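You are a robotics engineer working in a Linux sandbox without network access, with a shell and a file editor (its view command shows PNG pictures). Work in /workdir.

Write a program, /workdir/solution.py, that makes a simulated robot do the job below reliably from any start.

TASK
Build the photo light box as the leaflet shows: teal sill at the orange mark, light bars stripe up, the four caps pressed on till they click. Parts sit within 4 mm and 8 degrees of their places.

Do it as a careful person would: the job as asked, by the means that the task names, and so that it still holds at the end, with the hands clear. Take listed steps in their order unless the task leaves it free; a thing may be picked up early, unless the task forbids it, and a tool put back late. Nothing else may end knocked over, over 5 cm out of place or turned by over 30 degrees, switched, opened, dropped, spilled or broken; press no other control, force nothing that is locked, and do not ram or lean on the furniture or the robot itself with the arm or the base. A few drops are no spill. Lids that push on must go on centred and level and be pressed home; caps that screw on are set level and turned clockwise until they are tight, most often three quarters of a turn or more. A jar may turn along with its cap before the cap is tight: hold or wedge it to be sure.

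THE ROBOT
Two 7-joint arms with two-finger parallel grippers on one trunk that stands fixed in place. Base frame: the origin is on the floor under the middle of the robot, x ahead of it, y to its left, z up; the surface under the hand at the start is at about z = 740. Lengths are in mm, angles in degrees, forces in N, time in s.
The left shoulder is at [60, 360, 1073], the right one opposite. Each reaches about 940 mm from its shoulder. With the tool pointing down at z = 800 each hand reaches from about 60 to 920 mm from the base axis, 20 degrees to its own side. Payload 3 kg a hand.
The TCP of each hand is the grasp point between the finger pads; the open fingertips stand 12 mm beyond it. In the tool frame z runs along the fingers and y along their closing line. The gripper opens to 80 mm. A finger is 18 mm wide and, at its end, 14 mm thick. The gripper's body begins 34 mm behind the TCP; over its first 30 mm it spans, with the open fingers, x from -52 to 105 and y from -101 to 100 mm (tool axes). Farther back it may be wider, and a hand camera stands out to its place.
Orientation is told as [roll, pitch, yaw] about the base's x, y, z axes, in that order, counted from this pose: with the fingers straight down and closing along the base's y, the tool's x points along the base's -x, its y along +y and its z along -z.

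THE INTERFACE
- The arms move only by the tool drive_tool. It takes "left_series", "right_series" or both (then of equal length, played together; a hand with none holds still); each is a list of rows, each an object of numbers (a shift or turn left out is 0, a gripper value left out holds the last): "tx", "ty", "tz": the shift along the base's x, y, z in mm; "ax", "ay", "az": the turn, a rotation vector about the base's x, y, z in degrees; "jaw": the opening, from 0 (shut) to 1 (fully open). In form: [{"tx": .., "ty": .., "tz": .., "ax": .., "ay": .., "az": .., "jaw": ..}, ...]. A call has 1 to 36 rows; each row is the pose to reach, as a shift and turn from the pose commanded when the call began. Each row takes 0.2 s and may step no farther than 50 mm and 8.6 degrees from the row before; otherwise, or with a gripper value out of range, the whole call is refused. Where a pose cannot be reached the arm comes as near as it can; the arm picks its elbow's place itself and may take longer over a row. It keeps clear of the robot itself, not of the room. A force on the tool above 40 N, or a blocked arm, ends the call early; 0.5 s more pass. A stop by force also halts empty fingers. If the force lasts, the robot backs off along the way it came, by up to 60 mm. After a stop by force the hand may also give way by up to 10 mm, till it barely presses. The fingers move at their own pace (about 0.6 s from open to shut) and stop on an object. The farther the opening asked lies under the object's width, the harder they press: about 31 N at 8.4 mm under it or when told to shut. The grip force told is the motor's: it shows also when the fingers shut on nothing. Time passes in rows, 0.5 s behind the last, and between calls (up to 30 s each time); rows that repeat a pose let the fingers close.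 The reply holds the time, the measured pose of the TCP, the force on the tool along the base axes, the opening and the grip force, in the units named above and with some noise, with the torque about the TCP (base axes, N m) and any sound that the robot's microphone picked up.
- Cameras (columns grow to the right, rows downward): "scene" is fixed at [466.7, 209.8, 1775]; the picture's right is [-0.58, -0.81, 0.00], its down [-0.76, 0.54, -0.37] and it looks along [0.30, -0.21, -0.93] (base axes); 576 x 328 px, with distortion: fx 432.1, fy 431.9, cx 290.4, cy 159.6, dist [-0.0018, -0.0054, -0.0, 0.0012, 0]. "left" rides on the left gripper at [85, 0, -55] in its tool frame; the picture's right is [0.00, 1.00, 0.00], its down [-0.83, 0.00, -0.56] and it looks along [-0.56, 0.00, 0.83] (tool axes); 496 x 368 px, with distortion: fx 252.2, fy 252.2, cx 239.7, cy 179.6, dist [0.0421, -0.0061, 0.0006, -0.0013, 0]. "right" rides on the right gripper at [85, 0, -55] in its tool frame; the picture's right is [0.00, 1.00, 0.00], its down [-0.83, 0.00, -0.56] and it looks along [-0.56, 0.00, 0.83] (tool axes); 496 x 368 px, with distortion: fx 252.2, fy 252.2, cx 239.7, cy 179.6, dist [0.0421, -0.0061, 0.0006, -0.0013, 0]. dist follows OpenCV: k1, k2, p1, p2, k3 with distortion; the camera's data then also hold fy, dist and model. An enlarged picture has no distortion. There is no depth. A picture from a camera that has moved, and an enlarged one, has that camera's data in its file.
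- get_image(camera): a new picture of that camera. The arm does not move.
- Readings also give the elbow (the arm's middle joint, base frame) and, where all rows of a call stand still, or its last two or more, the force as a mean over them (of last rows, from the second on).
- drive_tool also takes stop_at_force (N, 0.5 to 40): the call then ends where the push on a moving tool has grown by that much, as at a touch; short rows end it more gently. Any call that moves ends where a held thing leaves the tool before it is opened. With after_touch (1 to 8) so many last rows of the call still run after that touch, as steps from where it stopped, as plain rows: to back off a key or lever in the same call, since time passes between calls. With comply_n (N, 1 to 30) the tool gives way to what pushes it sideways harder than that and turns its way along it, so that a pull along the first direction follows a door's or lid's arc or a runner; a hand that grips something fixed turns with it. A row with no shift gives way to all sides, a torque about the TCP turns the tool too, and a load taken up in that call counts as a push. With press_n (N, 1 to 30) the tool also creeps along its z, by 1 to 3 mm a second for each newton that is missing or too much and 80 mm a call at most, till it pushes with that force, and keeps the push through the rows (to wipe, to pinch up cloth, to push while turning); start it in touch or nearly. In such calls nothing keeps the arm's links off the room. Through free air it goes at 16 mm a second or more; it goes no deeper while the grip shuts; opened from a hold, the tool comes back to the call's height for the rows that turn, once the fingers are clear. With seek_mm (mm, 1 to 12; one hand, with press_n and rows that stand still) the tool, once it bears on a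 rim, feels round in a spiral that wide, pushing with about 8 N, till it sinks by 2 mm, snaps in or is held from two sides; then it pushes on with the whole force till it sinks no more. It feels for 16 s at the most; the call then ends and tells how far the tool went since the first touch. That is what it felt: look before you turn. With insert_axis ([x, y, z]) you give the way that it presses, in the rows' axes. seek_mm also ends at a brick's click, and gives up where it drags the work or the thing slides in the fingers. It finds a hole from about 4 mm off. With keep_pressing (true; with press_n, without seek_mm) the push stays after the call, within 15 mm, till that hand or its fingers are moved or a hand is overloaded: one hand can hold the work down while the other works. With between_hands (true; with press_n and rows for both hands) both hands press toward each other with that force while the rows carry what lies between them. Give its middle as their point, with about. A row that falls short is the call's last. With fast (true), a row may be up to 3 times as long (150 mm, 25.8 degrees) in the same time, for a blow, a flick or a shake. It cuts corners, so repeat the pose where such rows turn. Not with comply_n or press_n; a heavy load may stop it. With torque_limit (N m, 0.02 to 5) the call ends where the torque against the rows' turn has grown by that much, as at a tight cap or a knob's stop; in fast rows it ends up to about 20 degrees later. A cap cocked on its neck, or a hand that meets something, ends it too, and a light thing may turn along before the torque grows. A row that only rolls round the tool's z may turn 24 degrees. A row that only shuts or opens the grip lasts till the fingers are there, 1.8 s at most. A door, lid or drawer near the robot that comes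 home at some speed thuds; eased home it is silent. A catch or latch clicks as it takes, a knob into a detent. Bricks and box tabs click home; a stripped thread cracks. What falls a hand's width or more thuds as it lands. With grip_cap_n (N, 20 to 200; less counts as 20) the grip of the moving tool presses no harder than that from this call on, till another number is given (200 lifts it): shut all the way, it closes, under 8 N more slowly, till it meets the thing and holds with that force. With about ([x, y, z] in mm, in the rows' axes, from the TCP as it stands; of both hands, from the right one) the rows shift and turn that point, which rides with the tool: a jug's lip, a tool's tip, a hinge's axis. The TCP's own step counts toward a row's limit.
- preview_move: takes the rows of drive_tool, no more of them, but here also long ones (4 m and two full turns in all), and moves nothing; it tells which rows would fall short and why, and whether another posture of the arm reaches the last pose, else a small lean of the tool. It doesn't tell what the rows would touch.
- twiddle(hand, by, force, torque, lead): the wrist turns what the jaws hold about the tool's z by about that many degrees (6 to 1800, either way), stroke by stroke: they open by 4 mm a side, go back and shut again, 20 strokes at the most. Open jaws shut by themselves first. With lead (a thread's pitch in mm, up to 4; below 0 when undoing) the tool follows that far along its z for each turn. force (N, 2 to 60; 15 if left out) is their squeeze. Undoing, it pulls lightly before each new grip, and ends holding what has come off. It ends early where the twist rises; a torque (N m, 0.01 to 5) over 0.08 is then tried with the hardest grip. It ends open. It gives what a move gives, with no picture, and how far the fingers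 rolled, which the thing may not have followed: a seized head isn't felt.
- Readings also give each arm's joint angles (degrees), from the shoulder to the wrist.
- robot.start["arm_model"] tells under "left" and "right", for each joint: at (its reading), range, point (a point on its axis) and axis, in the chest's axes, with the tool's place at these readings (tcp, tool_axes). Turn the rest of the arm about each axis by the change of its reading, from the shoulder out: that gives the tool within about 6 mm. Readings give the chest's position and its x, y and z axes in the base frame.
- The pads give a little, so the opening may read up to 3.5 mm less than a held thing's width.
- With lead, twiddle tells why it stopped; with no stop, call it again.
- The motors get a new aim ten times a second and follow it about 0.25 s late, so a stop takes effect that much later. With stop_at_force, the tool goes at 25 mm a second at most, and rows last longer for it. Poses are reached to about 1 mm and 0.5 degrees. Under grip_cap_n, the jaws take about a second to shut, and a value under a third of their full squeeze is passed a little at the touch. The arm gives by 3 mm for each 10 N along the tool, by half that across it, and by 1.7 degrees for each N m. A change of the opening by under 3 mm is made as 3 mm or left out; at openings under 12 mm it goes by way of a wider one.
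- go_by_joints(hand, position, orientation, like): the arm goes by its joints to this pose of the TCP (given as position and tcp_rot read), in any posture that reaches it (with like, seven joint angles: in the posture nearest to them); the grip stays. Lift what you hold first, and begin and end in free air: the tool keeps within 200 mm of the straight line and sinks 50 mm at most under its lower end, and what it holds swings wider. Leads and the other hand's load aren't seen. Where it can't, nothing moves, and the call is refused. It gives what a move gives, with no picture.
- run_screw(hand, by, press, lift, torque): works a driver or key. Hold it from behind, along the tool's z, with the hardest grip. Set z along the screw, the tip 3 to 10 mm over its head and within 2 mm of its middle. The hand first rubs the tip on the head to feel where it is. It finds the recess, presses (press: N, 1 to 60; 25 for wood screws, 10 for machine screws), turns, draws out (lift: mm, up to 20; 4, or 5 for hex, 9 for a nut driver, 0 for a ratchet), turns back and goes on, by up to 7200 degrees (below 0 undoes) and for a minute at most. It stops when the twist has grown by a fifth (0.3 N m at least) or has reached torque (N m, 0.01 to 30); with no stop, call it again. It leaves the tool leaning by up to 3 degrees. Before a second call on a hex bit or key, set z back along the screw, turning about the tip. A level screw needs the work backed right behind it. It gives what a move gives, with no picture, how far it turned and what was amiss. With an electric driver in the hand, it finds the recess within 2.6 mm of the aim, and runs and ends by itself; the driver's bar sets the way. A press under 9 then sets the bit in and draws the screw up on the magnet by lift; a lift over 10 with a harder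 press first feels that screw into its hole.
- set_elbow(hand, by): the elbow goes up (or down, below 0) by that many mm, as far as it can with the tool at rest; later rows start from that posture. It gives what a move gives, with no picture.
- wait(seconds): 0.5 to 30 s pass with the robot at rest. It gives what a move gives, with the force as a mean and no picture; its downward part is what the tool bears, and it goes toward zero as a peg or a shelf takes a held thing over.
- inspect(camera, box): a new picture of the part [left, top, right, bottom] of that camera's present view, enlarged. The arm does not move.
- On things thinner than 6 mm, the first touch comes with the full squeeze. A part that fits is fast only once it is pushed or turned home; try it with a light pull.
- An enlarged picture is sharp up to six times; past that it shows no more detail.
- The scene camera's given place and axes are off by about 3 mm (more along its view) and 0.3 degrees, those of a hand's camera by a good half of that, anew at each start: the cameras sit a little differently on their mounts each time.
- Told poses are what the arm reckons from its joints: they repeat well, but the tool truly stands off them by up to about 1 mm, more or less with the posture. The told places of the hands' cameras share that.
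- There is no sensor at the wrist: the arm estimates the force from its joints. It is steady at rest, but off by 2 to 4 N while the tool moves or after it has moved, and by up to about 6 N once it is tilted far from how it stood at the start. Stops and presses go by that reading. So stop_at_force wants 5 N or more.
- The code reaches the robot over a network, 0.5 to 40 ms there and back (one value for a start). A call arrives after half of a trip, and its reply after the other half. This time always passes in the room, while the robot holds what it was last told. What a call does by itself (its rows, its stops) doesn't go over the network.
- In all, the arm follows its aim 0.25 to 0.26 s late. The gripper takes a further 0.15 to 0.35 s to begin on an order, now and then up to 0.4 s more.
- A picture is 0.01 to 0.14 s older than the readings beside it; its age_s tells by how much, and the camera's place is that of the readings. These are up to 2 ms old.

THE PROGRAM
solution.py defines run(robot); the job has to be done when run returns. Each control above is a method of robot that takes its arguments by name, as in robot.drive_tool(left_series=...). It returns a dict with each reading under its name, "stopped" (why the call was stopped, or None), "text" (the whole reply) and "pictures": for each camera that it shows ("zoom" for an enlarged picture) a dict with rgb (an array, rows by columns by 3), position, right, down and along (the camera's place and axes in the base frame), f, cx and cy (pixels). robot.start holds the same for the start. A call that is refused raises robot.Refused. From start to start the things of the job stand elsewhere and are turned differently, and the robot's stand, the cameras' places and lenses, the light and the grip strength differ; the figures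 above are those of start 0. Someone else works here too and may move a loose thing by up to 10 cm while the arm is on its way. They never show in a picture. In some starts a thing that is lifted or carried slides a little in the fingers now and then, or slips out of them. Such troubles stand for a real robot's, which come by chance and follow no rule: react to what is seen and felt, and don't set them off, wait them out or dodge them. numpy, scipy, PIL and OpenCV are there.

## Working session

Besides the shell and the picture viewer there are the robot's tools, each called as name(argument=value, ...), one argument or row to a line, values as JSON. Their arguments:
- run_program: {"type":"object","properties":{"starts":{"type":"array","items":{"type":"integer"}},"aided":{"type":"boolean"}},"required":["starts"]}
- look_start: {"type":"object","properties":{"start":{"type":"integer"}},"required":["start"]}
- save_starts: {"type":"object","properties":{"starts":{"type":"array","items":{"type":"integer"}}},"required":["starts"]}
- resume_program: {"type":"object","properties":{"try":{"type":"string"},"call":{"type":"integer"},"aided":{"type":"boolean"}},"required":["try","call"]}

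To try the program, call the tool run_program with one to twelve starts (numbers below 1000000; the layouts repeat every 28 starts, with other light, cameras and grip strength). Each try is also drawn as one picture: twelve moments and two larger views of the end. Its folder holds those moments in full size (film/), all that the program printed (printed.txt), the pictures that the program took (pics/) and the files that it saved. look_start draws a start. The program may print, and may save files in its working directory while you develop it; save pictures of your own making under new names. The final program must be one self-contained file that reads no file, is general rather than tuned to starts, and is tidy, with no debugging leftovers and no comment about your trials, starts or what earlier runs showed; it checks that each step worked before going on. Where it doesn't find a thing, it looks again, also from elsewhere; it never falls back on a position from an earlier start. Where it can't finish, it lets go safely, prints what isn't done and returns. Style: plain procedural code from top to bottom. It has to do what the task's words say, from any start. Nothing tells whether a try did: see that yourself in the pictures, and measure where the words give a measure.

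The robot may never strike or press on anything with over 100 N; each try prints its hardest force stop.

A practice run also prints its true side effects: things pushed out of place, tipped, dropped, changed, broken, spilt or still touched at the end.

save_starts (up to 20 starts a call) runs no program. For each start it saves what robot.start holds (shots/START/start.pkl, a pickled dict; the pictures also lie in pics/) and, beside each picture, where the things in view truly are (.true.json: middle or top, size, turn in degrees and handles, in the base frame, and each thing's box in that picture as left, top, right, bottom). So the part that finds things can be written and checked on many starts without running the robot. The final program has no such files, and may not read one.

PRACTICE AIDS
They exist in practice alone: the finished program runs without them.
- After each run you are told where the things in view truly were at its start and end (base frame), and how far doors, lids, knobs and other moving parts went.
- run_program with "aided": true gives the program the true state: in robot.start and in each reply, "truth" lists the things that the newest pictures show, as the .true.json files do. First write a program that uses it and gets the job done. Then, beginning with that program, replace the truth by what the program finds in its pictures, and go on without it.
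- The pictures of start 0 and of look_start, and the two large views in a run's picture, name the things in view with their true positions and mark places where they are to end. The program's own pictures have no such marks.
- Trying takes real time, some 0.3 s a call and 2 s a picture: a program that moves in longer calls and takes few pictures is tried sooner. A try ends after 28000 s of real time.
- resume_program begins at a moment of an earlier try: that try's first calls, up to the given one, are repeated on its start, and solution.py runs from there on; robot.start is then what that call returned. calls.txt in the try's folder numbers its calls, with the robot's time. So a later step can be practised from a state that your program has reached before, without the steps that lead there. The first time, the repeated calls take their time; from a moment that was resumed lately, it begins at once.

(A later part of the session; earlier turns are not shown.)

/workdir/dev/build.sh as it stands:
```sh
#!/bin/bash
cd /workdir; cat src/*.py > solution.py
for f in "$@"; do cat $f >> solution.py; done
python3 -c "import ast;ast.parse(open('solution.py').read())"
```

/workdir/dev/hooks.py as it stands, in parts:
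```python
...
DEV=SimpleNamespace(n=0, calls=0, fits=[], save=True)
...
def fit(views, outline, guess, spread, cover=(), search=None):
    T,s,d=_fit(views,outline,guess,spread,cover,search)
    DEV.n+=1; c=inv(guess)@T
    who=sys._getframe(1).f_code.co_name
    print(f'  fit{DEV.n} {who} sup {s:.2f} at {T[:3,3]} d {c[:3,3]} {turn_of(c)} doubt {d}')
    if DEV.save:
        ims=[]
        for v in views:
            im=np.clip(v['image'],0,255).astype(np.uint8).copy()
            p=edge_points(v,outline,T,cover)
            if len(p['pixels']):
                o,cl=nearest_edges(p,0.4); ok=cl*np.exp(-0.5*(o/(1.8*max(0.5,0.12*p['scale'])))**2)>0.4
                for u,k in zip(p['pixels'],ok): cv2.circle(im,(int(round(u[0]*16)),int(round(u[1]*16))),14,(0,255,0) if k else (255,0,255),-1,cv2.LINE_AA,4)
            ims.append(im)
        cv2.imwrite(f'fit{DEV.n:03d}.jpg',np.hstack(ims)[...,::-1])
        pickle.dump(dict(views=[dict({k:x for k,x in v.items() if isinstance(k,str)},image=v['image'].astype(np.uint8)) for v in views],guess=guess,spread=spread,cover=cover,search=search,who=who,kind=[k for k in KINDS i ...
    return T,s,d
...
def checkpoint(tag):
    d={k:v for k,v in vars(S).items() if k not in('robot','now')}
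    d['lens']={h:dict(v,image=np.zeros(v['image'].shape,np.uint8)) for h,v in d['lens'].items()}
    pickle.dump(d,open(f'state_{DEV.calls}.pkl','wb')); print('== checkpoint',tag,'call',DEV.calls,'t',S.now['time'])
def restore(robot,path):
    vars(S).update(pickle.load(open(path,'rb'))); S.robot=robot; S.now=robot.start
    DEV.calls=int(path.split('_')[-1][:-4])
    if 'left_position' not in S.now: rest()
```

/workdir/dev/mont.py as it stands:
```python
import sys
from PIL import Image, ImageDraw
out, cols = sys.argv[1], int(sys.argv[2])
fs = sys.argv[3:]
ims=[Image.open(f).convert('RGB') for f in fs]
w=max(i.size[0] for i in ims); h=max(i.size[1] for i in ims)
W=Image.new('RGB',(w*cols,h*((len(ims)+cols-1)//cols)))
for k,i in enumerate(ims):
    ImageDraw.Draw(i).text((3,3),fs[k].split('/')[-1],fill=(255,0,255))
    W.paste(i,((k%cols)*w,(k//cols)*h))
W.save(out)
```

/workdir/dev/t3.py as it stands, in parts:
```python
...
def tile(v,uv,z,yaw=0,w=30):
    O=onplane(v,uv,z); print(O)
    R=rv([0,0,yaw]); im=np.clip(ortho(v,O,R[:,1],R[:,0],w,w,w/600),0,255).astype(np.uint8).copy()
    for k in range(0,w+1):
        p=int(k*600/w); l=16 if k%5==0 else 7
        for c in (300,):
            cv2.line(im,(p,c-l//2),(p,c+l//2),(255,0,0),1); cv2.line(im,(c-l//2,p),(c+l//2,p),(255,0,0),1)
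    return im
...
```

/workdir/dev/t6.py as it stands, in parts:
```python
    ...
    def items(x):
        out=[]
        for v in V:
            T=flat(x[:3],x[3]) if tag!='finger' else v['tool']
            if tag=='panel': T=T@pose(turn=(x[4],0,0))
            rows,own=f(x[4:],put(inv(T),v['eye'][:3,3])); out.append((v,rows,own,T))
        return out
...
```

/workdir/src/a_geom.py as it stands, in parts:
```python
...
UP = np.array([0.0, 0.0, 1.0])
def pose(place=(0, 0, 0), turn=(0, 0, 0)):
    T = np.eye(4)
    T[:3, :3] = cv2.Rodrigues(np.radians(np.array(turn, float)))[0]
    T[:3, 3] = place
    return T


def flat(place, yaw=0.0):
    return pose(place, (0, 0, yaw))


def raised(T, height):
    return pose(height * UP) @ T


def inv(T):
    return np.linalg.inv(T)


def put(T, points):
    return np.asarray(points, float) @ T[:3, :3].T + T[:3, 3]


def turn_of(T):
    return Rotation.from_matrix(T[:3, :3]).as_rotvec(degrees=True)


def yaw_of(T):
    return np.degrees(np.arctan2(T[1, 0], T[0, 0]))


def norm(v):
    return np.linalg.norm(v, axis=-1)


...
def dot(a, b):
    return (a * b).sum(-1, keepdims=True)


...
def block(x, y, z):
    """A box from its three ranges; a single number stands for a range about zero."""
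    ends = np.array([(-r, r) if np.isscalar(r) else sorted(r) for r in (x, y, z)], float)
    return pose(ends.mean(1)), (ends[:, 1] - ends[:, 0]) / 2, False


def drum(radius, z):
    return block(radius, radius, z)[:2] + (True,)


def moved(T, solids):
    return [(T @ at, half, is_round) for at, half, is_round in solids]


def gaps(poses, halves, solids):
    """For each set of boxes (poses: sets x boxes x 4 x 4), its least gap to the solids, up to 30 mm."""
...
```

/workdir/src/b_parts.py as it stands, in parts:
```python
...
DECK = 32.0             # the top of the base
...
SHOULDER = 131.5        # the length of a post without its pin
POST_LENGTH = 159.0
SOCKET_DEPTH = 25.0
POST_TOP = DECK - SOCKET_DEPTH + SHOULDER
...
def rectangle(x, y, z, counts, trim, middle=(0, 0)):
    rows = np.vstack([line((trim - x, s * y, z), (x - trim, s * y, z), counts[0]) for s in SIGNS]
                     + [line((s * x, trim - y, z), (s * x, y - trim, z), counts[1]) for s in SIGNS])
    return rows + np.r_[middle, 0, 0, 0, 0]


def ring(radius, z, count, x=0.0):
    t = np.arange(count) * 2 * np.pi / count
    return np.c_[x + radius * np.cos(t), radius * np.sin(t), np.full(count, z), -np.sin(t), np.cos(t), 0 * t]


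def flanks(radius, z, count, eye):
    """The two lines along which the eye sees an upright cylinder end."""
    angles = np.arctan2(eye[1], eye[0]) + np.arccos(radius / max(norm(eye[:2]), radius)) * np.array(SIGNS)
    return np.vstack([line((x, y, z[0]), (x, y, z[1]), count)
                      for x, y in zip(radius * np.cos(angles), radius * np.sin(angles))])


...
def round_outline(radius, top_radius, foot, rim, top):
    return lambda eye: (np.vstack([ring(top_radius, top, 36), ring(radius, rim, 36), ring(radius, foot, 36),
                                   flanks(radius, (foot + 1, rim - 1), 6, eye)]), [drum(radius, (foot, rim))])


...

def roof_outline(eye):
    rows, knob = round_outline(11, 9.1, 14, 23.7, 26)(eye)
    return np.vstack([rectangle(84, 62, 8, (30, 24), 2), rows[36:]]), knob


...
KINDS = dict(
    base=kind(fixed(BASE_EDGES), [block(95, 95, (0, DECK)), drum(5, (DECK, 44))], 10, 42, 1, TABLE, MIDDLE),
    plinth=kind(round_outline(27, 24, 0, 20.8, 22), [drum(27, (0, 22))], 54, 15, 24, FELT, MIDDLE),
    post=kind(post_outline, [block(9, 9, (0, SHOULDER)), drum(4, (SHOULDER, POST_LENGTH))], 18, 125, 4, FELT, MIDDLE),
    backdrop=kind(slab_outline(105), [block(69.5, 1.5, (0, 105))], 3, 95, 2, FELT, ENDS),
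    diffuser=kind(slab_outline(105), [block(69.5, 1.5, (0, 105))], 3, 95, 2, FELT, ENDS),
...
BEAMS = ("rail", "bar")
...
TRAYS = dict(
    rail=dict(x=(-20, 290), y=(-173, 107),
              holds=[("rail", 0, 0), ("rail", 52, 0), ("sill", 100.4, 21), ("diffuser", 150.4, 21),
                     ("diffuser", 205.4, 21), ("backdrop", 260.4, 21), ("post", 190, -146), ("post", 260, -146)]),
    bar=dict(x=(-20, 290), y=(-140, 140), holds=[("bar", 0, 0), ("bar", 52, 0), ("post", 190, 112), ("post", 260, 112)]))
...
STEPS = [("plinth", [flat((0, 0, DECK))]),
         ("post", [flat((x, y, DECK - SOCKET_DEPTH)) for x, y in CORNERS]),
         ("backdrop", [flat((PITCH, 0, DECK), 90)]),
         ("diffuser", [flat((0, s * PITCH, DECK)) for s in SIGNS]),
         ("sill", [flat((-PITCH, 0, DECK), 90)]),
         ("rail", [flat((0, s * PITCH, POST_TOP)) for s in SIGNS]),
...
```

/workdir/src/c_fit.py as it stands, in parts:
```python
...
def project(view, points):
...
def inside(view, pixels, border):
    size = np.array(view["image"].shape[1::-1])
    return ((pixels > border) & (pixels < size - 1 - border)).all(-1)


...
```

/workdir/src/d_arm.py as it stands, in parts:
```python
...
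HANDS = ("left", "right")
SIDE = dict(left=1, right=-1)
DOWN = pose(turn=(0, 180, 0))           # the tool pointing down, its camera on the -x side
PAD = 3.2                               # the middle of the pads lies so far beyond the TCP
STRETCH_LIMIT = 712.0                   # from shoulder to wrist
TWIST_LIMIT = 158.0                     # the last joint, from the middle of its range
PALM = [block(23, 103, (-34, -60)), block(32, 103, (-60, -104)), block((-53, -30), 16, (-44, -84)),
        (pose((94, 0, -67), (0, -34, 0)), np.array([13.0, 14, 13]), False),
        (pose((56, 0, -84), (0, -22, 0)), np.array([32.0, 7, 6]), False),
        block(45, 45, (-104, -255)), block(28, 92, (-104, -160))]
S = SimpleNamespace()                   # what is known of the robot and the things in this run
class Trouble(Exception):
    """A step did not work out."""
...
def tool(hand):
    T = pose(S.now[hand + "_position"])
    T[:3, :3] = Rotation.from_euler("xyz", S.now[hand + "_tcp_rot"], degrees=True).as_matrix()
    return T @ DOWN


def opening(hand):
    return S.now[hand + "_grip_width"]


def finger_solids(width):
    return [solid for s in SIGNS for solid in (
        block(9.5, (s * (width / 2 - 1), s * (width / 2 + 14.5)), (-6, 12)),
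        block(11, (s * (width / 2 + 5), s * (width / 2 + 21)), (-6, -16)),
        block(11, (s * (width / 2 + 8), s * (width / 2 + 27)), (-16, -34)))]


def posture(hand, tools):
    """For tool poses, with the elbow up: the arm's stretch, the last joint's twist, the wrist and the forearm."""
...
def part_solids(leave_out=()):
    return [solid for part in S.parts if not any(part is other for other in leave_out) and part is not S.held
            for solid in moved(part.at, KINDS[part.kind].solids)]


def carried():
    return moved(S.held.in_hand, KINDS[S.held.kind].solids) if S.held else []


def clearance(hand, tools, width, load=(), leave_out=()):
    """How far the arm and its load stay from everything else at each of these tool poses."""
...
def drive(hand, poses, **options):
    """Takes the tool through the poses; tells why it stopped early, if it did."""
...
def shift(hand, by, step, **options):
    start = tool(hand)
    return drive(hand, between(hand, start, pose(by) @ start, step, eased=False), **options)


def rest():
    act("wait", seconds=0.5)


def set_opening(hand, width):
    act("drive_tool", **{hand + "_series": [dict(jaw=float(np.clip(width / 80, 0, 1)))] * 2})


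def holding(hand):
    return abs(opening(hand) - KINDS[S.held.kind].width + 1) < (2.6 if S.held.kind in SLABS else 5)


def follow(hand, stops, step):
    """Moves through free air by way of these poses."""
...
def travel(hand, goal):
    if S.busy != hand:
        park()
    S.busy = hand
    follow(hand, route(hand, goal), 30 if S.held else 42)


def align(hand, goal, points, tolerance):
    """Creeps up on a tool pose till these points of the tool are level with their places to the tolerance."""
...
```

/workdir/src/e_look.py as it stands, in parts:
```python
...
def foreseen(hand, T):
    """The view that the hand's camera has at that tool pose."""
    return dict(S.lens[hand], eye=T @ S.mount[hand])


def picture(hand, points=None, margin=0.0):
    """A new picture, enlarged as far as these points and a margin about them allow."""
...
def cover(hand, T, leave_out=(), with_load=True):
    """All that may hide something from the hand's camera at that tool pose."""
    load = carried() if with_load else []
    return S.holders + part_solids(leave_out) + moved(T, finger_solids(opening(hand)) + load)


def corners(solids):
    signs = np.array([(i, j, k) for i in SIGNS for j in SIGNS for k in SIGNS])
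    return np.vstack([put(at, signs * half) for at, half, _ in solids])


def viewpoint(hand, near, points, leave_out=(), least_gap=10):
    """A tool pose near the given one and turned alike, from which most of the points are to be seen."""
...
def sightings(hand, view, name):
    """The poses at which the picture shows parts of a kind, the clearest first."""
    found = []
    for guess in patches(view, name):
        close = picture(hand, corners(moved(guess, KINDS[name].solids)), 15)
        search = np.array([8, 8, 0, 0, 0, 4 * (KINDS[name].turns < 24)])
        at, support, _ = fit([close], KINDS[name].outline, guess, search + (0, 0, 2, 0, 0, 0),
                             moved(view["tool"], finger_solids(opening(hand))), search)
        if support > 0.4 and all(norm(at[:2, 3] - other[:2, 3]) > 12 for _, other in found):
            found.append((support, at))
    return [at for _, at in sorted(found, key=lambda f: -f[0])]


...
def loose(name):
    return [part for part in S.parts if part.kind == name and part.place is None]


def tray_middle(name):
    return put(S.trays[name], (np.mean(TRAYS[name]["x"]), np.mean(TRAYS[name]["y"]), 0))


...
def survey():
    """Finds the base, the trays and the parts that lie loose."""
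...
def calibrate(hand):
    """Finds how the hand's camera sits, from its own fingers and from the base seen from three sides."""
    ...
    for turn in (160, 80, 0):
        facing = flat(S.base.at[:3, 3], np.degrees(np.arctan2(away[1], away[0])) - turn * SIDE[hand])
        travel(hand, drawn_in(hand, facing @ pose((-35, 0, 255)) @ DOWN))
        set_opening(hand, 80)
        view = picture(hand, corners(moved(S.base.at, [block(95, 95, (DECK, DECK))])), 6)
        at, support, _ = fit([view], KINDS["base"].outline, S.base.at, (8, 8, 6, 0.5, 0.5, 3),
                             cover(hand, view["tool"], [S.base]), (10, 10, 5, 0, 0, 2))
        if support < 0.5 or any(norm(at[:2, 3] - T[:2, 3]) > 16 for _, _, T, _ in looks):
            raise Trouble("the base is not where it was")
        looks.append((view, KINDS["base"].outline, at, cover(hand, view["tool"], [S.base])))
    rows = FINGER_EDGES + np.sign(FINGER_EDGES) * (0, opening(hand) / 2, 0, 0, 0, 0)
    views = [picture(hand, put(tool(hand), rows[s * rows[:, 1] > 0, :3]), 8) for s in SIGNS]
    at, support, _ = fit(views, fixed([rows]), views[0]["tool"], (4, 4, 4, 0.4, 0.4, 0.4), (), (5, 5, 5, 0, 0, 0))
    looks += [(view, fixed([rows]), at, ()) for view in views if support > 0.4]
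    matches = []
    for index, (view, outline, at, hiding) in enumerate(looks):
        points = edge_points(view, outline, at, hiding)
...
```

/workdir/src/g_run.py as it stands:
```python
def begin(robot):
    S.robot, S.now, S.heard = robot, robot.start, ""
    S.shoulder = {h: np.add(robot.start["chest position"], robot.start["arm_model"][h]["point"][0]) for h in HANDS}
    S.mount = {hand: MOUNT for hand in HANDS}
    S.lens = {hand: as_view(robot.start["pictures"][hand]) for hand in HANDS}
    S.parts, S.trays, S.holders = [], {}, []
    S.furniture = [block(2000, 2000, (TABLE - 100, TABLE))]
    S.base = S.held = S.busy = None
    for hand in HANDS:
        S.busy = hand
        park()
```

```bash
cd /workdir && cat > src/f_plan.py <<'E'
# ---------------------------------------------------------------- choosing a hand and a grip

# How far above its place a part first meets something.
ENTRY = dict(base=0, plinth=12, post=SOCKET_DEPTH, backdrop=POST_TOP - DECK, diffuser=POST_TOP - DECK,
             sill=POST_TOP - DECK, rail=27.5, bar=19.5, cap=9.5, roof=15)


def open_width(name):
    return KINDS[name].width + (16 if name in SLABS else 14)


def hover_height(name):
    return ENTRY[name] + (36 if name in SLABS else 25)


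def grip_of(way, skew=0):
    """The tool's pose in the frame of the part that it holds."""
    return way.pads @ pose(turn=(skew, 0, 0)) @ pose(turn=(0, way.lean, 0)) @ DOWN @ pose(-PAD * UP)


def ways_to_hold(hand, name):
    """The ways to hold a part: where the pads sit, how the tool leans and what that costs in sureness."""
    tall = name in SLABS or name == "post"
    ways = []
    for lean in (0, -10, 10, -20, 20, -30, 30, -40, 40):
        dip = 9.5 * np.sin(np.radians(abs(lean))) - 8.8 * (1 - np.cos(np.radians(lean)))
        for along in (0, -15, 15, -30, 30, -45, 45) if name in SLABS + BEAMS else (0,):
            for higher in (0, 4) if name in SLABS else (0,) if tall or name in BEAMS else (dip,):
                for yaw in range(0, 180, 30) if name == "roof" else (0,):
                    ways.append(SimpleNamespace(
                        pads=flat((along, 0, KINDS[name].grip_height + higher), yaw), lean=lean,
                        cost=(lean / (20 if tall else 12)) ** 2 + (along / 30) ** 2 + higher / 4 * tall))
    tools = np.array([grip_of(way) for way in ways])
    room = gaps(tools[:, None] @ np.array([s[0] for s in PALM]), np.array([s[1] for s in PALM]), KINDS[name].solids)
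    for way, T in zip(ways, tools):
        view = foreseen(hand, T)
        way.cost += 3 * (not inside(view, project(view, KINDS[name].tips), 12).any())
    return [way for way, gap in zip(ways, room) if gap > 2]


def strain(hand, tools, heights):
    """What it costs the arm to stand at these heights above these tool poses."""
    cost = np.zeros(len(tools))
    for height in heights:
        span, twist, _, _ = posture(hand, raised(tools, height))
        here = (np.maximum(span - STRETCH_LIMIT + 30, 0) / 20) ** 2 + (np.maximum(np.abs(twist) - 135, 0) / 15) ** 2
        here += 0.002 * np.abs(twist - 45 * SIDE[hand])
        cost = np.maximum(cost, np.where((span < STRETCH_LIMIT) & (np.abs(twist) < TWIST_LIMIT - 4), here, np.inf))
    return cost


def crowding(hand, part, tools, heights):
    """What it costs to come so near to other things with open fingers."""
    gap = np.min([clearance(hand, raised(tools, h + 4), open_width(part.kind), leave_out=[part]) for h in heights], 0)
    return np.where(gap > 3, (np.maximum(12 - gap, 0) / 4) ** 2, np.inf)


def best_turns(hand, part, at, ways, heights, skews=(0,), falls=(0,)):
    """For each way to hold the part at that pose: the least cost, and the turn, skew and fall that give it."""
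    turns = KINDS[part.kind].turns
    options = [(flat((0, 0, 0), 360 * k / turns), skew) for k in range(turns) for skew in skews]
    tools = np.array([at @ turn @ grip_of(way, skew) for way in ways for turn, skew in options])
    base = np.tile([(skew / 5) ** 2 for _, skew in options], len(ways)) + strain(hand, tools, heights)
    costs = np.full((len(tools), len(falls)), np.inf)
    usable = np.isfinite(base)
    for column, fall in enumerate(falls if usable.any() else ()):
        costs[usable, column] = base[usable] + fall / 3 + crowding(
            hand, part, tools[usable], {max(h, fall) for h in heights})
    costs = costs.reshape(len(ways), -1)
    return costs.min(1), [options[i // len(falls)] + (falls[i % len(falls)],) for i in costs.argmin(1)]


def plan_for(hand, part, place):
    """The best way for that hand to bring the part to a place on the base."""
    name = part.kind
    ways = ways_to_hold(hand, name)
    skews = (0, -4, 4, -8, 8, -12, 12, -16, 16) if name in SLABS else (0,)
    falls = (0, 5, 10, 15, 20, 25, 30, 40, 50, 65, 80) if name == "sill" else (0,)
    top = hover_height(name)
    pick_cost, picks = best_turns(hand, part, part.at, ways, (0, 30, 60), skews)
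    place_cost, places = best_turns(hand, part, S.base.at @ place, ways, (0, top / 2, top), falls=falls)
    cost = np.array([way.cost for way in ways]) + pick_cost + place_cost
    best = cost.argmin()
    return SimpleNamespace(cost=cost[best], hand=hand, part=part, way=ways[best], pick_turn=picks[best][0],
                           skew=picks[best][1], place=place @ places[best][0], fall=places[best][2])


def choose(parts, place, hands=HANDS):
    plan = min((plan_for(hand, part, place) for hand in hands for part in parts), key=lambda plan: plan.cost)
    if not np.isfinite(plan.cost):
        raise Trouble(f"no hand can bring the {parts[0].kind} to its place")
    return plan


E
cat > src/g_build.py <<'E'
# ---------------------------------------------------------------- measuring a part from close by

def about(outline, pivot):
    """The same outline, told in a frame that stands at the pivot."""
    back = inv(pivot)

    def turned(eye):
        rows, solids = outline(put(pivot, eye))
        return np.c_[put(back, rows[:, :3]), rows[:, 3:] @ back[:3, :3].T], moved(back, solids)
    return turned


def landmarks(part):
    """A few points on the part that a picture of it should show."""
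    if part.kind == "post" and part.place is not None:
        return put(part.at, corners([block(9, 9, (SHOULDER - 15, SHOULDER)), block(4, 4, POST_LENGTH * np.ones(2))]))
    return put(part.at, corners(KINDS[part.kind].solids))


def measure(hand, part, spread, search, points=None, pivot=np.eye(4)):
    """The part's pose from a new picture, and the share of its edges that agree."""
    view = picture(hand, landmarks(part) if points is None else points, 4 + max(search[:3]))
    at, support, _ = fit([view], about(KINDS[part.kind].outline, pivot), part.at @ pivot, spread,
                         cover(hand, view["tool"], [part]), search)
    return at @ inv(pivot), support


def measure_in_hand(hand):
    """Finds how the held part sits between the pads."""
    part, pads = S.held, pose(PAD * UP)
    view = picture(hand, corners(moved(tool(hand), carried())), 5)
    pivot = inv(part.in_hand) @ pads
    spread = (1.5, 0.4, 1.5, 0.5, 1.5, 2 if part.kind == "roof" else 0.5)
    at, support, _ = fit([view], about(KINDS[part.kind].outline, pivot), view["tool"] @ pads, spread,
                         moved(view["tool"], finger_solids(opening(hand))), (2, 0.7, 2, 0.5, 2, 0.5))
    part.in_hand = inv(view["tool"]) @ at @ inv(pivot)
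    return support


# ---------------------------------------------------------------- taking a part

def loose_spread(name):
    """How far a loose part may lie from where it is thought to be."""
    if name in SLABS:
        return np.array([5, 5, 0.5, 4, 0.3, 1.5])
    tilt = dict(plinth=6, roof=4, post=1).get(name, 0.2)
    return np.array([5, 5, 1 + tilt / 3, tilt, tilt, 1.5 * (KINDS[name].turns < 24)])


def fetch(plan):
    """Looks at the part from close by, takes it and lifts it clear."""
    hand, part = plan.hand, plan.part
    part.at = part.at @ plan.pick_turn
    reach = grip_of(plan.way, plan.skew)
    set_opening(hand, open_width(part.kind))
    travel(hand, viewpoint(hand, raised(part.at @ reach, 60), landmarks(part), [part]))
    at, support = measure(hand, part, loose_spread(part.kind), loose_spread(part.kind))
    if support < 0.4:
        raise Trouble(f"the {part.kind} is not where it was")
    part.at = at
    goal = part.at @ reach
    follow(hand, [raised(goal, 45), raised(goal, 20)], 20)
    align(hand, raised(goal, 20), [PAD * UP], 0.6)
    if shift(hand, goal[:3, 3] - tool(hand)[:3, 3], 4, stop_at_force=10):
        raise Trouble(f"the fingers met something on the way to the {part.kind}")
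    measure(hand, part, loose_spread(part.kind) / 2, loose_spread(part.kind) / 2)
    set_opening(hand, 0)
    part.in_hand = inv(grip_of(plan.way))
    S.held = part
    if not holding(hand):
        raise Trouble(f"the fingers did not get the {part.kind}")


def lift(hand):
    if shift(hand, 30 * S.held.at[:3, 2], 4, stop_at_force=25):
        raise Trouble(f"the {S.held.kind} does not come free")
    measure_in_hand(hand)


def let_go(hand):
    part, S.held = S.held, None
    part.at = tool(hand) @ part.in_hand
    set_opening(hand, open_width(part.kind))


# ---------------------------------------------------------------- the base

def working_spot():
    """Where between the trays both hands reach the base well."""
    room = part_solids([S.base]) + [solid for name, tray in S.trays.items()
                                    for solid in moved(tray, [block(TRAYS[name]["x"], TRAYS[name]["y"], (-8, 20))])]
    spots = [S.base.at] + [pose(S.bench[:3, :3] @ (x, y, 0)) @ S.base.at
                           for x in range(-130, 1, 5) for y in range(-60, 61, 5)]
    best, least = S.base.at, np.inf
    for at in spots:
        way = np.array([[pose(t * (at - S.base.at)[:3, 3] + 16 * UP) @ S.base.at] for t in (0.3, 0.6, 1)])
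        cost = 0.02 * norm(at[:3, 3] - S.base.at[:3, 3]) ** 2
        for name, weight in (("rail", 2), ("bar", 1)):
            shoulder = min(S.shoulder.values(), key=lambda s: norm(tray_middle(name) - s))
            cost += weight * max(norm(at[:2, 3] - shoulder[:2]) - 690, 0) ** 2
        if cost < least and (at is S.base.at or gaps(way, np.array([[95.0, 95, 16]]), room).min() > 12 and put(
                inv(S.bench) @ at, corners([block(95, 95, 0)]))[:, 0].min() > S.front - 20):
            best, least = at, cost
    return best


def find_base(hand, points=None):
    at, support = measure(hand, S.base, (2, 2, 0.7, 0.15, 0.15, 1), (6, 6, 0, 0, 0, 3), points)
    if support < 0.4:
        raise Trouble("the base is not where it was")
    S.base.at = flat(at[:3, 3], yaw_of(at))


def draw_base_near():
    """Slides the base by its peg to where both hands can work on it."""
    spot = working_spot()
    if norm(spot[:3, 3] - S.base.at[:3, 3]) < 15:
        return
    hand = min(HANDS, key=lambda h: norm(S.base.at[:3, 3] - S.shoulder[h]))
    away = S.base.at[:3, 3] - S.shoulder[hand]
    ways = [way for way in ways_to_hold(hand, "base")]
    facing = flat((0, 0, 0), np.degrees(np.arctan2(away[1], away[0])) - yaw_of(S.base.at))
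    tools = np.array([facing @ grip_of(way) for way in ways])
    cost = strain(hand, S.base.at @ tools, (0, 60)) + crowding(hand, S.base, S.base.at @ tools, (0,))
    reach = tools[(cost + [way.cost for way in ways]).argmin()]
    set_opening(hand, 26)
    travel(hand, raised(S.base.at @ reach, 90))
    find_base(hand)
    goal = S.base.at @ reach
    follow(hand, [raised(goal, 20)], 20)
    align(hand, raised(goal, 20), [PAD * UP], 0.6)
    if shift(hand, goal[:3, 3] - tool(hand)[:3, 3], 3, stop_at_force=10):
        raise Trouble("the fingers met something on the way to the peg")
    set_opening(hand, 0)
    start = tool(hand)[:3, 3]
    shift(hand, (spot[:3, 3] - S.base.at[:3, 3]) * (1, 1, 0), 5, stop_at_force=22)
    S.base.at = pose((tool(hand)[:3, 3] - start) * (1, 1, 0)) @ S.base.at
    set_opening(hand, 26)
    shift(hand, 120 * UP, 25)
    rest()
    at, support = measure(hand, S.base, (2, 2, 0.7, 0.15, 0.15, 1), (6, 6, 0, 0, 0, 10))
    S.base.at = flat(at[:3, 3], yaw_of(at))


# ---------------------------------------------------------------- putting a part in its place

def posts_at(name, place):
    """The posts that a part meets at that place."""
    tips = put(place, KINDS[name].tips)[:, :2]
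    posts = [part for part in S.parts if part.kind == "post" and part.place is not None]
    return [min(posts, key=lambda post: norm(post.place[:2, 3] - tip)) for tip in tips]


def find_place(hand, name, place, hover):
    """Looks at what the part is to meet and gives its place in the room."""
    if name in ("plinth", "post"):
        points = put(S.base.at @ place, corners([block(14, 14, (DECK - place[2, 3],) * 2)]))
        travel(hand, viewpoint(hand, hover, points, [S.base]))
        rest()
        find_base(hand, put(S.base.at @ place, corners([block(45, 45, (DECK - place[2, 3],) * 2)])))
        return S.base.at @ place
    if name == "roof":
        posts = [part for part in S.parts if part.kind == "post"]
    else:
        posts = posts_at(name, place)
        travel(hand, viewpoint(hand, hover, np.vstack([landmarks(post) for post in posts]), posts))
        rest()
        for post in posts:
            at, support = measure(hand, post, (2, 2, 0.5, 0.5, 0.5, 1), (4, 4, 0, 0, 0, 0), pivot=pose(SHOULDER * UP))
            if support < 0.3:
                raise Trouble("a post is not where it was")
            post.at = at
    seen = np.array([put(post.at, SHOULDER * UP) for post in posts])
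    meant = np.array([put(S.base.at @ post.place, SHOULDER * UP) for post in posts])
    turn = 0.0
    if len(posts) > 1:
        a, b = meant - meant.mean(0), seen - seen.mean(0)
        turn = np.degrees(np.arctan2(np.cross(a, b)[:, 2].sum(), dot(a, b).sum()))
    return flat(seen.mean(0) * (1, 1, 0), turn) @ pose(-meant.mean(0) * (1, 1, 0)) @ S.base.at @ place


def lower(hand, depth, force):
    """Goes straight down by that much, slowly at both ends; tells whether something stopped it."""
    start = tool(hand)
    slow = np.arange(1, min(depth, 9), 1.0)
    end = np.arange(depth, max(depth - 7, slow.max(initial=0)), -1.0)[::-1]
    depths = np.r_[slow, np.arange(slow.max(initial=0) + 4, end.min(initial=depth), 4.0), end]
    return drive(hand, [raised(start, -d) for d in depths], stop_at_force=force)


def seat(plan):
    hand, part, name = plan.hand, plan.part, plan.part.kind
    hover = raised(S.base.at @ plan.place, hover_height(name)) @ inv(part.in_hand)
    target = find_place(hand, name, plan.place, hover)
    travel(hand, raised(target, hover_height(name)) @ inv(part.in_hand))
    measure_in_hand(hand)
    tips = put(part.in_hand, KINDS[name].tips)
    if name in SLABS:
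        align(hand, raised(target, hover_height(name) - 4) @ inv(part.in_hand), tips, 0.5)
        lower(hand, hover_height(name) - 8 - ENTRY[name], 7)
    align(hand, raised(target, ENTRY[name] + 4) @ inv(part.in_hand), tips, 0.3)
    print("   aligned", put(inv(target) @ tool(hand), tips), turn_of(inv(target) @ tool(hand) @ part.in_hand))
    picture(hand, put(tool(hand), tips), 25)
    stopped = lower(hand, ENTRY[name] + 4 + 3 - plan.fall, 8)
    print("   lowered", stopped, put(inv(target) @ tool(hand), tips), S.now[hand + "_force"])
    picture(hand, put(tool(hand), tips), 25)
    let_go(hand)
    part.place = plan.place
    part.at = target
    shift(hand, (plan.way.pads[2, 3] * 0 + 70) * UP, 15)
    rest()
    measure(hand, part, (2, 2, 2, 1, 1, 1), (2, 2, 4, 1, 1, 1))


E
git mv -h >/dev/null 2>&1; mv src/g_run.py src/h_run.py
cat > dev/x2.py <<'E'
def run(robot):
    DEV.save=2
    begin(robot); survey()
    for h in HANDS:
        if norm(S.base.at[:3,3]-S.shoulder[h])<950: calibrate(h)
    print('base',S.base.at[:3,3],yaw_of(S.base.at))
    draw_base_near()
    print('base',S.base.at[:3,3],yaw_of(S.base.at))
    checkpoint('base')
    for name,places in STEPS[:2]:
        for place in sorted(places,key=lambda p:-norm((S.base.at@p)[:2,3])):
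            plan=choose(loose(name),place); print('PLAN',name,plan.hand,plan.cost,plan.way.lean,plan.way.pads[:3,3],plan.skew,plan.fall)
            fetch(plan); print('   width',opening(plan.hand)); lift(plan.hand); seat(plan)
            checkpoint(name)
E
python3 - <<'E'
p='/workdir/src/e_look.py'; s=open(p).read()
s=s.replace('if support > 0.4 and all(norm(at[:2, 3] - other','if support > 0.5 and all(norm(at[:2, 3] - other')
open(p,'w').write(s)
p='/workdir/dev/hooks.py'; s=open(p).read()
s=s.replace("kind=[k for k in KINDS if KINDS[k].outline is outline])","T=T,held=S.held,part=sys._getframe(1).f_locals.get('part'),pivot=sys._getframe(1).f_locals.get('pivot'),kind=[k for k in KINDS if KINDS[k].outline is outline])")
open(p,'w').write(s)
E
dev/build.sh dev/hooks.py dev/x2.py
```

```text
(no output)
```

run_program(
  starts=[7],
)

```text
start 7: the program crashed; ended at 112 s after 81 calls; force stops 0; side effects: lightbox plinth is still touched; picture: runs/007_start7/film.png
truly, at the start (base frame, mm): light box base middle [764.0, -91.0, 762.0], turned -92.0 degrees; show plinth middle [578.0, 97.0, 759.0], turned 112.0 degrees; grooved post middle [829.0, 71.0, 827.0], turned -96.0 degrees; grooved post middle [856.0, -262.0, 827.0], turned -91.0 degrees; grooved post middle [759.0, 78.0, 827.0], turned -96.0 degrees; grooved post middle [786.0, -261.0, 827.0], turned -91.0 degrees; backdrop panel middle [848.0, 237.0, 800.0], turned -96.0 degrees; diffuser panel middle [793.0, 242.0, 800.0], turned -96.0 degrees; diffuser panel middle [739.0, 248.0, 800.0], turned -96.0 degrees; front sill middle [687.0, 253.0, 762.0], turned -96.0 degrees; side rail middle [637.0, 237.0, 760.0], turned -96.0 degrees; light bar middle [646.0, -370.0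, 761.0], turned -91.0 degrees; side rail middle [585.0, 242.0, 760.0], turned -96.0 degrees; light bar middle [594.0, -369.0, 761.0], turned -91.0 degrees; diffuser roof middle [810.0, -418.0, 761.0], turned -91.0 degrees; corner cap middle [725.0, -279.0, 755.0], turned 95.0 degrees
truly, at the end (base frame, mm): light box base middle [642.0, -53.0, 762.0], turned -97.0 degrees; show plinth middle [642.0, -52.0, 844.0], turned 77.0 degrees; grooved post middle [829.0, 71.0, 827.0], turned -96.0 degrees; grooved post middle [856.0, -262.0, 827.0], turned -91.0 degrees; grooved post middle [759.0, 78.0, 827.0], turned -96.0 degrees; grooved post middle [786.0, -261.0, 827.0], turned -91.0 degrees; backdrop panel middle [848.0, 237.0, 800.0], turned -96.0 degrees; diffuser panel middle [793.0, 242.0, 800.0], turned -96.0 degrees; diffuser panel middle [739.0, 248.0, 800.0], turned -96.0 degrees; front sill middle [687.0, 253.0, 762.0], turned -96.0 degrees; side rail middle [637.0, 237.0, 760.0], turned -96.0 degrees; light bar middle [646.0, -370.0, 761.0], turned -91.0 degrees; side rail middle [585.0, 242.0, 760.0], turned -96.0 degrees; light bar middle [594.0, -369.0, 761.0], turned -91.0 degrees; diffuser roof middle [810.0, -418.0, 761.0], turned -91.0 degrees; corner cap middle [725.0, -279.0, 755.0], turned 95.0 degrees
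.11 -0.  ] doubt [0.09 0.13 0.08 0.19 0.3  0.29]
  fit28 calibrate sup 0.95 at [764.31 -90.48 739.07] d [ 0.56  0.18 -1.83] [ 0.18 -0.09 -0.28] doubt [0.1  0.07 0.18 0.16 0.11 0.05]
  fit29 calibrate sup 0.97 at [763.84 -90.86 739.16] d [ 0.1  -0.22 -1.74] [-0.12 -0.04 -0.26] doubt [0.08 0.11 0.2  0.12 0.17 0.05]
  fit30 calibrate sup 0.97 at [763.3  -90.19 739.11] d [-0.45  0.44 -1.79] [ 0.03  0.16 -0.26] doubt [0.12 0.09 0.23 0.17 0.13 0.05]
  fit31 calibrate sup 0.83 at [ 732.39 -102.11  994.44] d [-1.71  0.61  1.58] [-0.03  0.16  0.03] doubt [0.09 0.13 0.08 0.19 0.32 0.29]
base [763.87 -90.32 741.04] -1.5217044607671175
  fit32 measure sup 0.96 at [763.34 -90.73 740.68] d [-0.51 -0.43 -0.36] [ 0.1  -0.13 -0.03] doubt [0.08 0.08 0.12 0.11 0.1  0.07]
  fit33 measure sup 0.97 at [641.52 -52.45 740.9 ] d [2.93 1.76 0.22] [ 0.14 -0.13 -5.11] doubt [0.08 0.08 0.13 0.1  0.09 0.06]
base [641.52 -52.45 740.9 ] -6.664921768177183
== checkpoint base call 68 t 93.7
PLAN plinth right 1.3529470064432954 0 [ 0.  0. 15.] 0 0
  fit34 measure sup 0.85 at [578.2   97.33 748.8 ] d [-1.22  3.31  2.72] [-0.14 -0.29 -0.  ] doubt [0.16 0.09 0.21 0.3  0.27 0.  ]
  fit35 measure sup 0.68 at [577.86  96.65 748.89] d [-0.76 -0.08  0.09] [ 0.21 -0.03  0.  ] doubt [0.18 0.07 0.1  0.21 0.18 0.  ]
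   width 52.8
  fit36 measure_in_hand sup 0.74 at [578.13  96.11 794.39] d [ 0.92 -0.1   0.19] [-0.    0.66 -0.  ] doubt [0.17 0.06 0.12 0.2  0.18 0.5 ]
  fit37 measure sup 0.00 at [641.52 -52.45 740.9 ] d [ 0. -0.  0.] [0. 0. 0.] doubt [6.   6.   0.7  0.15 0.15 3.  ]
Traceback (most recent call last):
  File "solution.py", line 1250, in run
    fetch(plan); print('   width',opening(plan.hand)); lift(plan.hand); seat(plan)
                                                                        ~~~~^^^^^^
  File "solution.py", line 1166, in seat
    target = find_place(hand, name, plan.place, hover)
  File "solution.py", line 1132, in find_place
    find_base(hand, put(S.base.at @ place, corners([block(45, 45, (DECK - place[2, 3],) * 2)])))
    ~~~~~~~~~^^^^^^^^^^^^^^^^^^^^^^^^^^^^^^^^^^^^^^^^^^^^^^^^^^^^^^^^^^^^^^^^^^^^^^^^^^^^^^^^^^^
  File "solution.py", line 1082, in find_base
    raise Trouble("the base is not where it was")
<run_path>.Trouble: the base is not where it was
```

```bash
cd /workdir/runs/007_start7 && python3 ../../dev/mont.py ../../m.png 3 fit032.jpg fit033.jpg fit034.jpg fit035.jpg fit036.jpg fit037.jpg; wc -l ../../src/*.py; sed -n 1,25p printed.txt | cut -c1-120
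```

```text
  109 ../../src/a_geom.py
  139 ../../src/b_parts.py
  130 ../../src/c_fit.py
  228 ../../src/d_arm.py
  272 ../../src/e_look.py
   94 ../../src/f_plan.py
  214 ../../src/g_build.py
   13 ../../src/h_run.py
 1199 total
  fit1 sightings sup 0.94 at [639.96 236.95 754.18] d [ 0.12 -1.53 -1.82] [0.   0.   0.46] doubt [0.11 0.16 0.44 0.   0.
  fit2 sightings sup 0.91 at [588.25 242.06 753.91] d [-0.3  -0.7  -2.09] [ 0.   -0.    0.02] doubt [0.11 0.1  0.43 0.  
  fit3 find_tray sup 0.54 at [646.43 235.53 748.  ] d [ 6.58 -0.77 -0.  ] [ 0.   0.  -0.3] doubt [0.39 0.54 0.   0.   0.
  fit4 find_tray sup 0.62 at [587.53 240.71 748.  ] d [-0.55 -1.45 -0.  ] [ 0.    0.   -0.05] doubt [0.27 0.48 0.   0.  
  fit5 find_tray sup 0.62 at [587.53 240.71 748.  ] d [-0.58 -1.42 -0.  ] [ 0.    0.   -0.04] doubt [0.27 0.48 0.   0.  
  fit6 find_tray sup 0.51 at [535.79 245.59 748.  ] d [-0.56 -1.69 -0.  ] [0.   0.   0.05] doubt [0.56 0.65 0.   0.   0.
  fit7 sightings sup 0.87 at [767.42 -90.27 739.19] d [ 2.91 -9.27 -0.81] [ 0. -0.  0.] doubt [0.19 0.28 0.28 0.   0.   
  fit8 sightings sup 0.36 at [585.21 -82.91 740.46] d [-8.94  6.78  0.46] [-0.   -0.   -1.57] doubt [0.51 0.93 1.06 0.  
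  fit9 sightings sup 0.80 at [ 645.19 -369.01  755.35] d [ 1.35 -0.62 -0.65] [ 0. -0.  0.] doubt [0.14 0.16 0.46 0.   0.
  fit10 sightings sup 0.76 at [ 593.24 -368.07  755.31] d [ 1.17 -0.38 -0.69] [ 0.   -0.    0.07] doubt [0.12 0.1  0.42 
  fit11 find_tray sup 0.57 at [ 644.67 -369.2   748.  ] d [-0.52 -0.2  -0.  ] [0.   0.   0.09] doubt [0.46 0.49 0.   0. 
  fit12 find_tray sup 0.89 at [ 592.99 -368.36  748.  ] d [-0.2  -0.32 -0.  ] [0.   0.   0.11] doubt [0.23 0.38 0.   0. 
  fit13 find_tray sup 0.89 at [ 592.99 -368.36  748.  ] d [-0.24 -0.3  -0.  ] [0.   0.   0.14] doubt [0.23 0.38 0.   0. 
  fit14 find_tray sup 0.59 at [ 541.63 -367.9   748.  ] d [ 0.4  -0.83 -0.  ] [0.   0.   0.29] doubt [0.44 0.63 0.   0. 
  fit15 sightings sup 0.93 at [581.65  96.6  746.09] d [ 0.35 -0.76 -1.91] [-0. -0.  0.] doubt [0.06 0.22 0.54 0.   0.  
  fit16 sightings sup 0.80 at [ 729.06 -276.88  748.37] d [-6.17  8.29  0.37] [ 0. -0.  0.] doubt [2.27 1.17 1.77 0.   0
  fit17 sightings sup 0.25 at [816.1  240.35 749.56] d [-8.41 -4.95  1.56] [-0.    0.    0.11] doubt [0.19 0.71 0.78 0. 
  fit18 sightings sup 0.44 at [1087.14  114.8   748.31] d [ 5.34 -0.68  0.31] [ 0. -0. -0.] doubt [3.12 0.36 1.61 0.   0
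  fit19 sightings sup 0.71 at [ 724.82 -277.91  747.77] d [ 1.74  0.87 -0.23] [-0. -0.  0.] doubt [0.77 0.08 1.41 0.   0
  fit20 sightings sup 0.69 at [ 721.22 -409.68  747.94] d [-2.12 -1.31 -0.06] [ 0.  0. -0.] doubt [0.69 0.13 1.4  0.   0
  fit21 sightings sup 0.67 at [ 700.84 -335.47  747.8 ] d [ 1.24  1.   -0.2 ] [-0. -0.  0.] doubt [0.6  0.11 1.37 0.   0
  fit22 sightings sup 0.66 at [ 688.95 -484.02  747.78] d [-1.81 -0.92 -0.22] [-0.  0.  0.] doubt [0.68 0.08 1.35 0.   0
  fit23 sightings sup 0.87 at [ 809.57 -417.35  746.36] d [ 0.15 -2.32 -1.64] [ 0.   -0.   -0.18] doubt [0.08 0.23 0.32 
  fit24 calibrate sup 0.95 at [760.64 -90.05 737.55] d [-6.78  0.04 -1.64] [0.16 0.32 0.05] doubt [0.18 0.09 0.35 0.3  0
  fit25 calibrate sup 0.97 at [762.44 -93.34 738.49] d [-4.89 -3.21 -0.7 ] [-0.06  0.15  0.02] doubt [0.08 0.14 0.21 0.1
```

View /workdir/m.png

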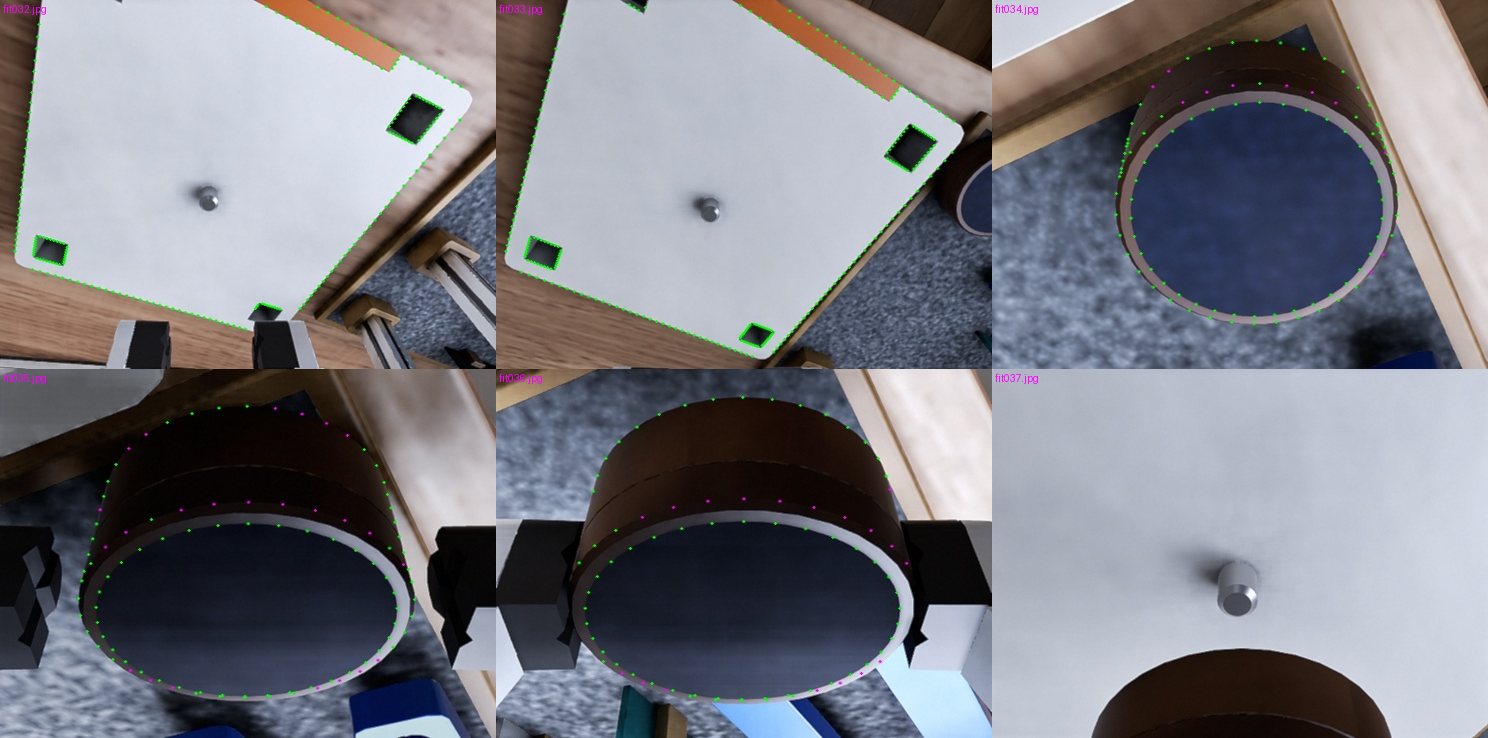

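```bash
cd /workdir && python3 - <<'E'
p='/workdir/src/b_parts.py'; s=open(p).read()
s=s.replace('round_outline(27, 24, 0, 20.8, 22)','plinth_outline')
s=s.replace('def roof_outline(eye):','''def plinth_outline(eye):
    return np.vstack([ring(24, 22, 48), ring(26, 22, 48), ring(27, 0, 48), flanks(27, (1, 20), 6, eye)]), [drum(26.8, (0, 21))]


def roof_outline(eye):''')
open(p,'w').write(s)
p='/workdir/src/g_build.py'; s=open(p).read()
s=s.replace('''        points = put(S.base.at @ place, corners([block(14, 14, (DECK - place[2, 3],) * 2)]))
        travel(hand, viewpoint(hand, hover, points, [S.base]))
        rest()
        find_base(hand, put(S.base.at @ place, corners([block(45, 45, (DECK - place[2, 3],) * 2)])))
''','''        spot = S.base.at @ pose((*place[:2, 3], DECK))
        size = 22 if name == "post" else 95
        travel(hand, viewpoint(hand, hover, put(spot, rectangle(size / 2, size / 2, 0, (3, 3), 0)[:, :3]), [S.base]))
        rest()
        find_base(hand, put(spot, corners([block(size + 15, size + 15, 0)])))
''')
open(p,'w').write(s)
E
cat > dev/x3.py <<'E'
def run(robot):
    DEV.save=2
    restore(robot,open('/workdir/dev/resume.txt').read().split()[0])
    todo=open('/workdir/dev/resume.txt').read().split()[1:]
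    for name,places in STEPS:
        if name not in todo: continue
        for place in sorted(places,key=lambda p:-norm((S.base.at@p)[:2,3])):
            if any(p.kind==name and p.place is not None and norm(p.place[:3,3]-place[:3,3])<5 for p in S.parts): continue
            plan=choose(loose(name),place); print('PLAN',name,plan.hand,plan.cost,plan.way.lean,plan.way.pads[:3,3],plan.skew,plan.fall)
            fetch(plan); print('   width',opening(plan.hand)); lift(plan.hand); seat(plan)
            checkpoint(name)
E
echo /workdir/runs/007_start7/state_68.pkl plinth post > dev/resume.txt; dev/build.sh dev/hooks.py dev/x3.py; sed -n 66,70p runs/007_start7/calls.txt | cut -c1-150
```

```text
66 92.7 s drive_tool
67 93.7 s wait
68 93.8 s inspect
69 96.0 s drive_tool
70 98.1 s drive_tool
```

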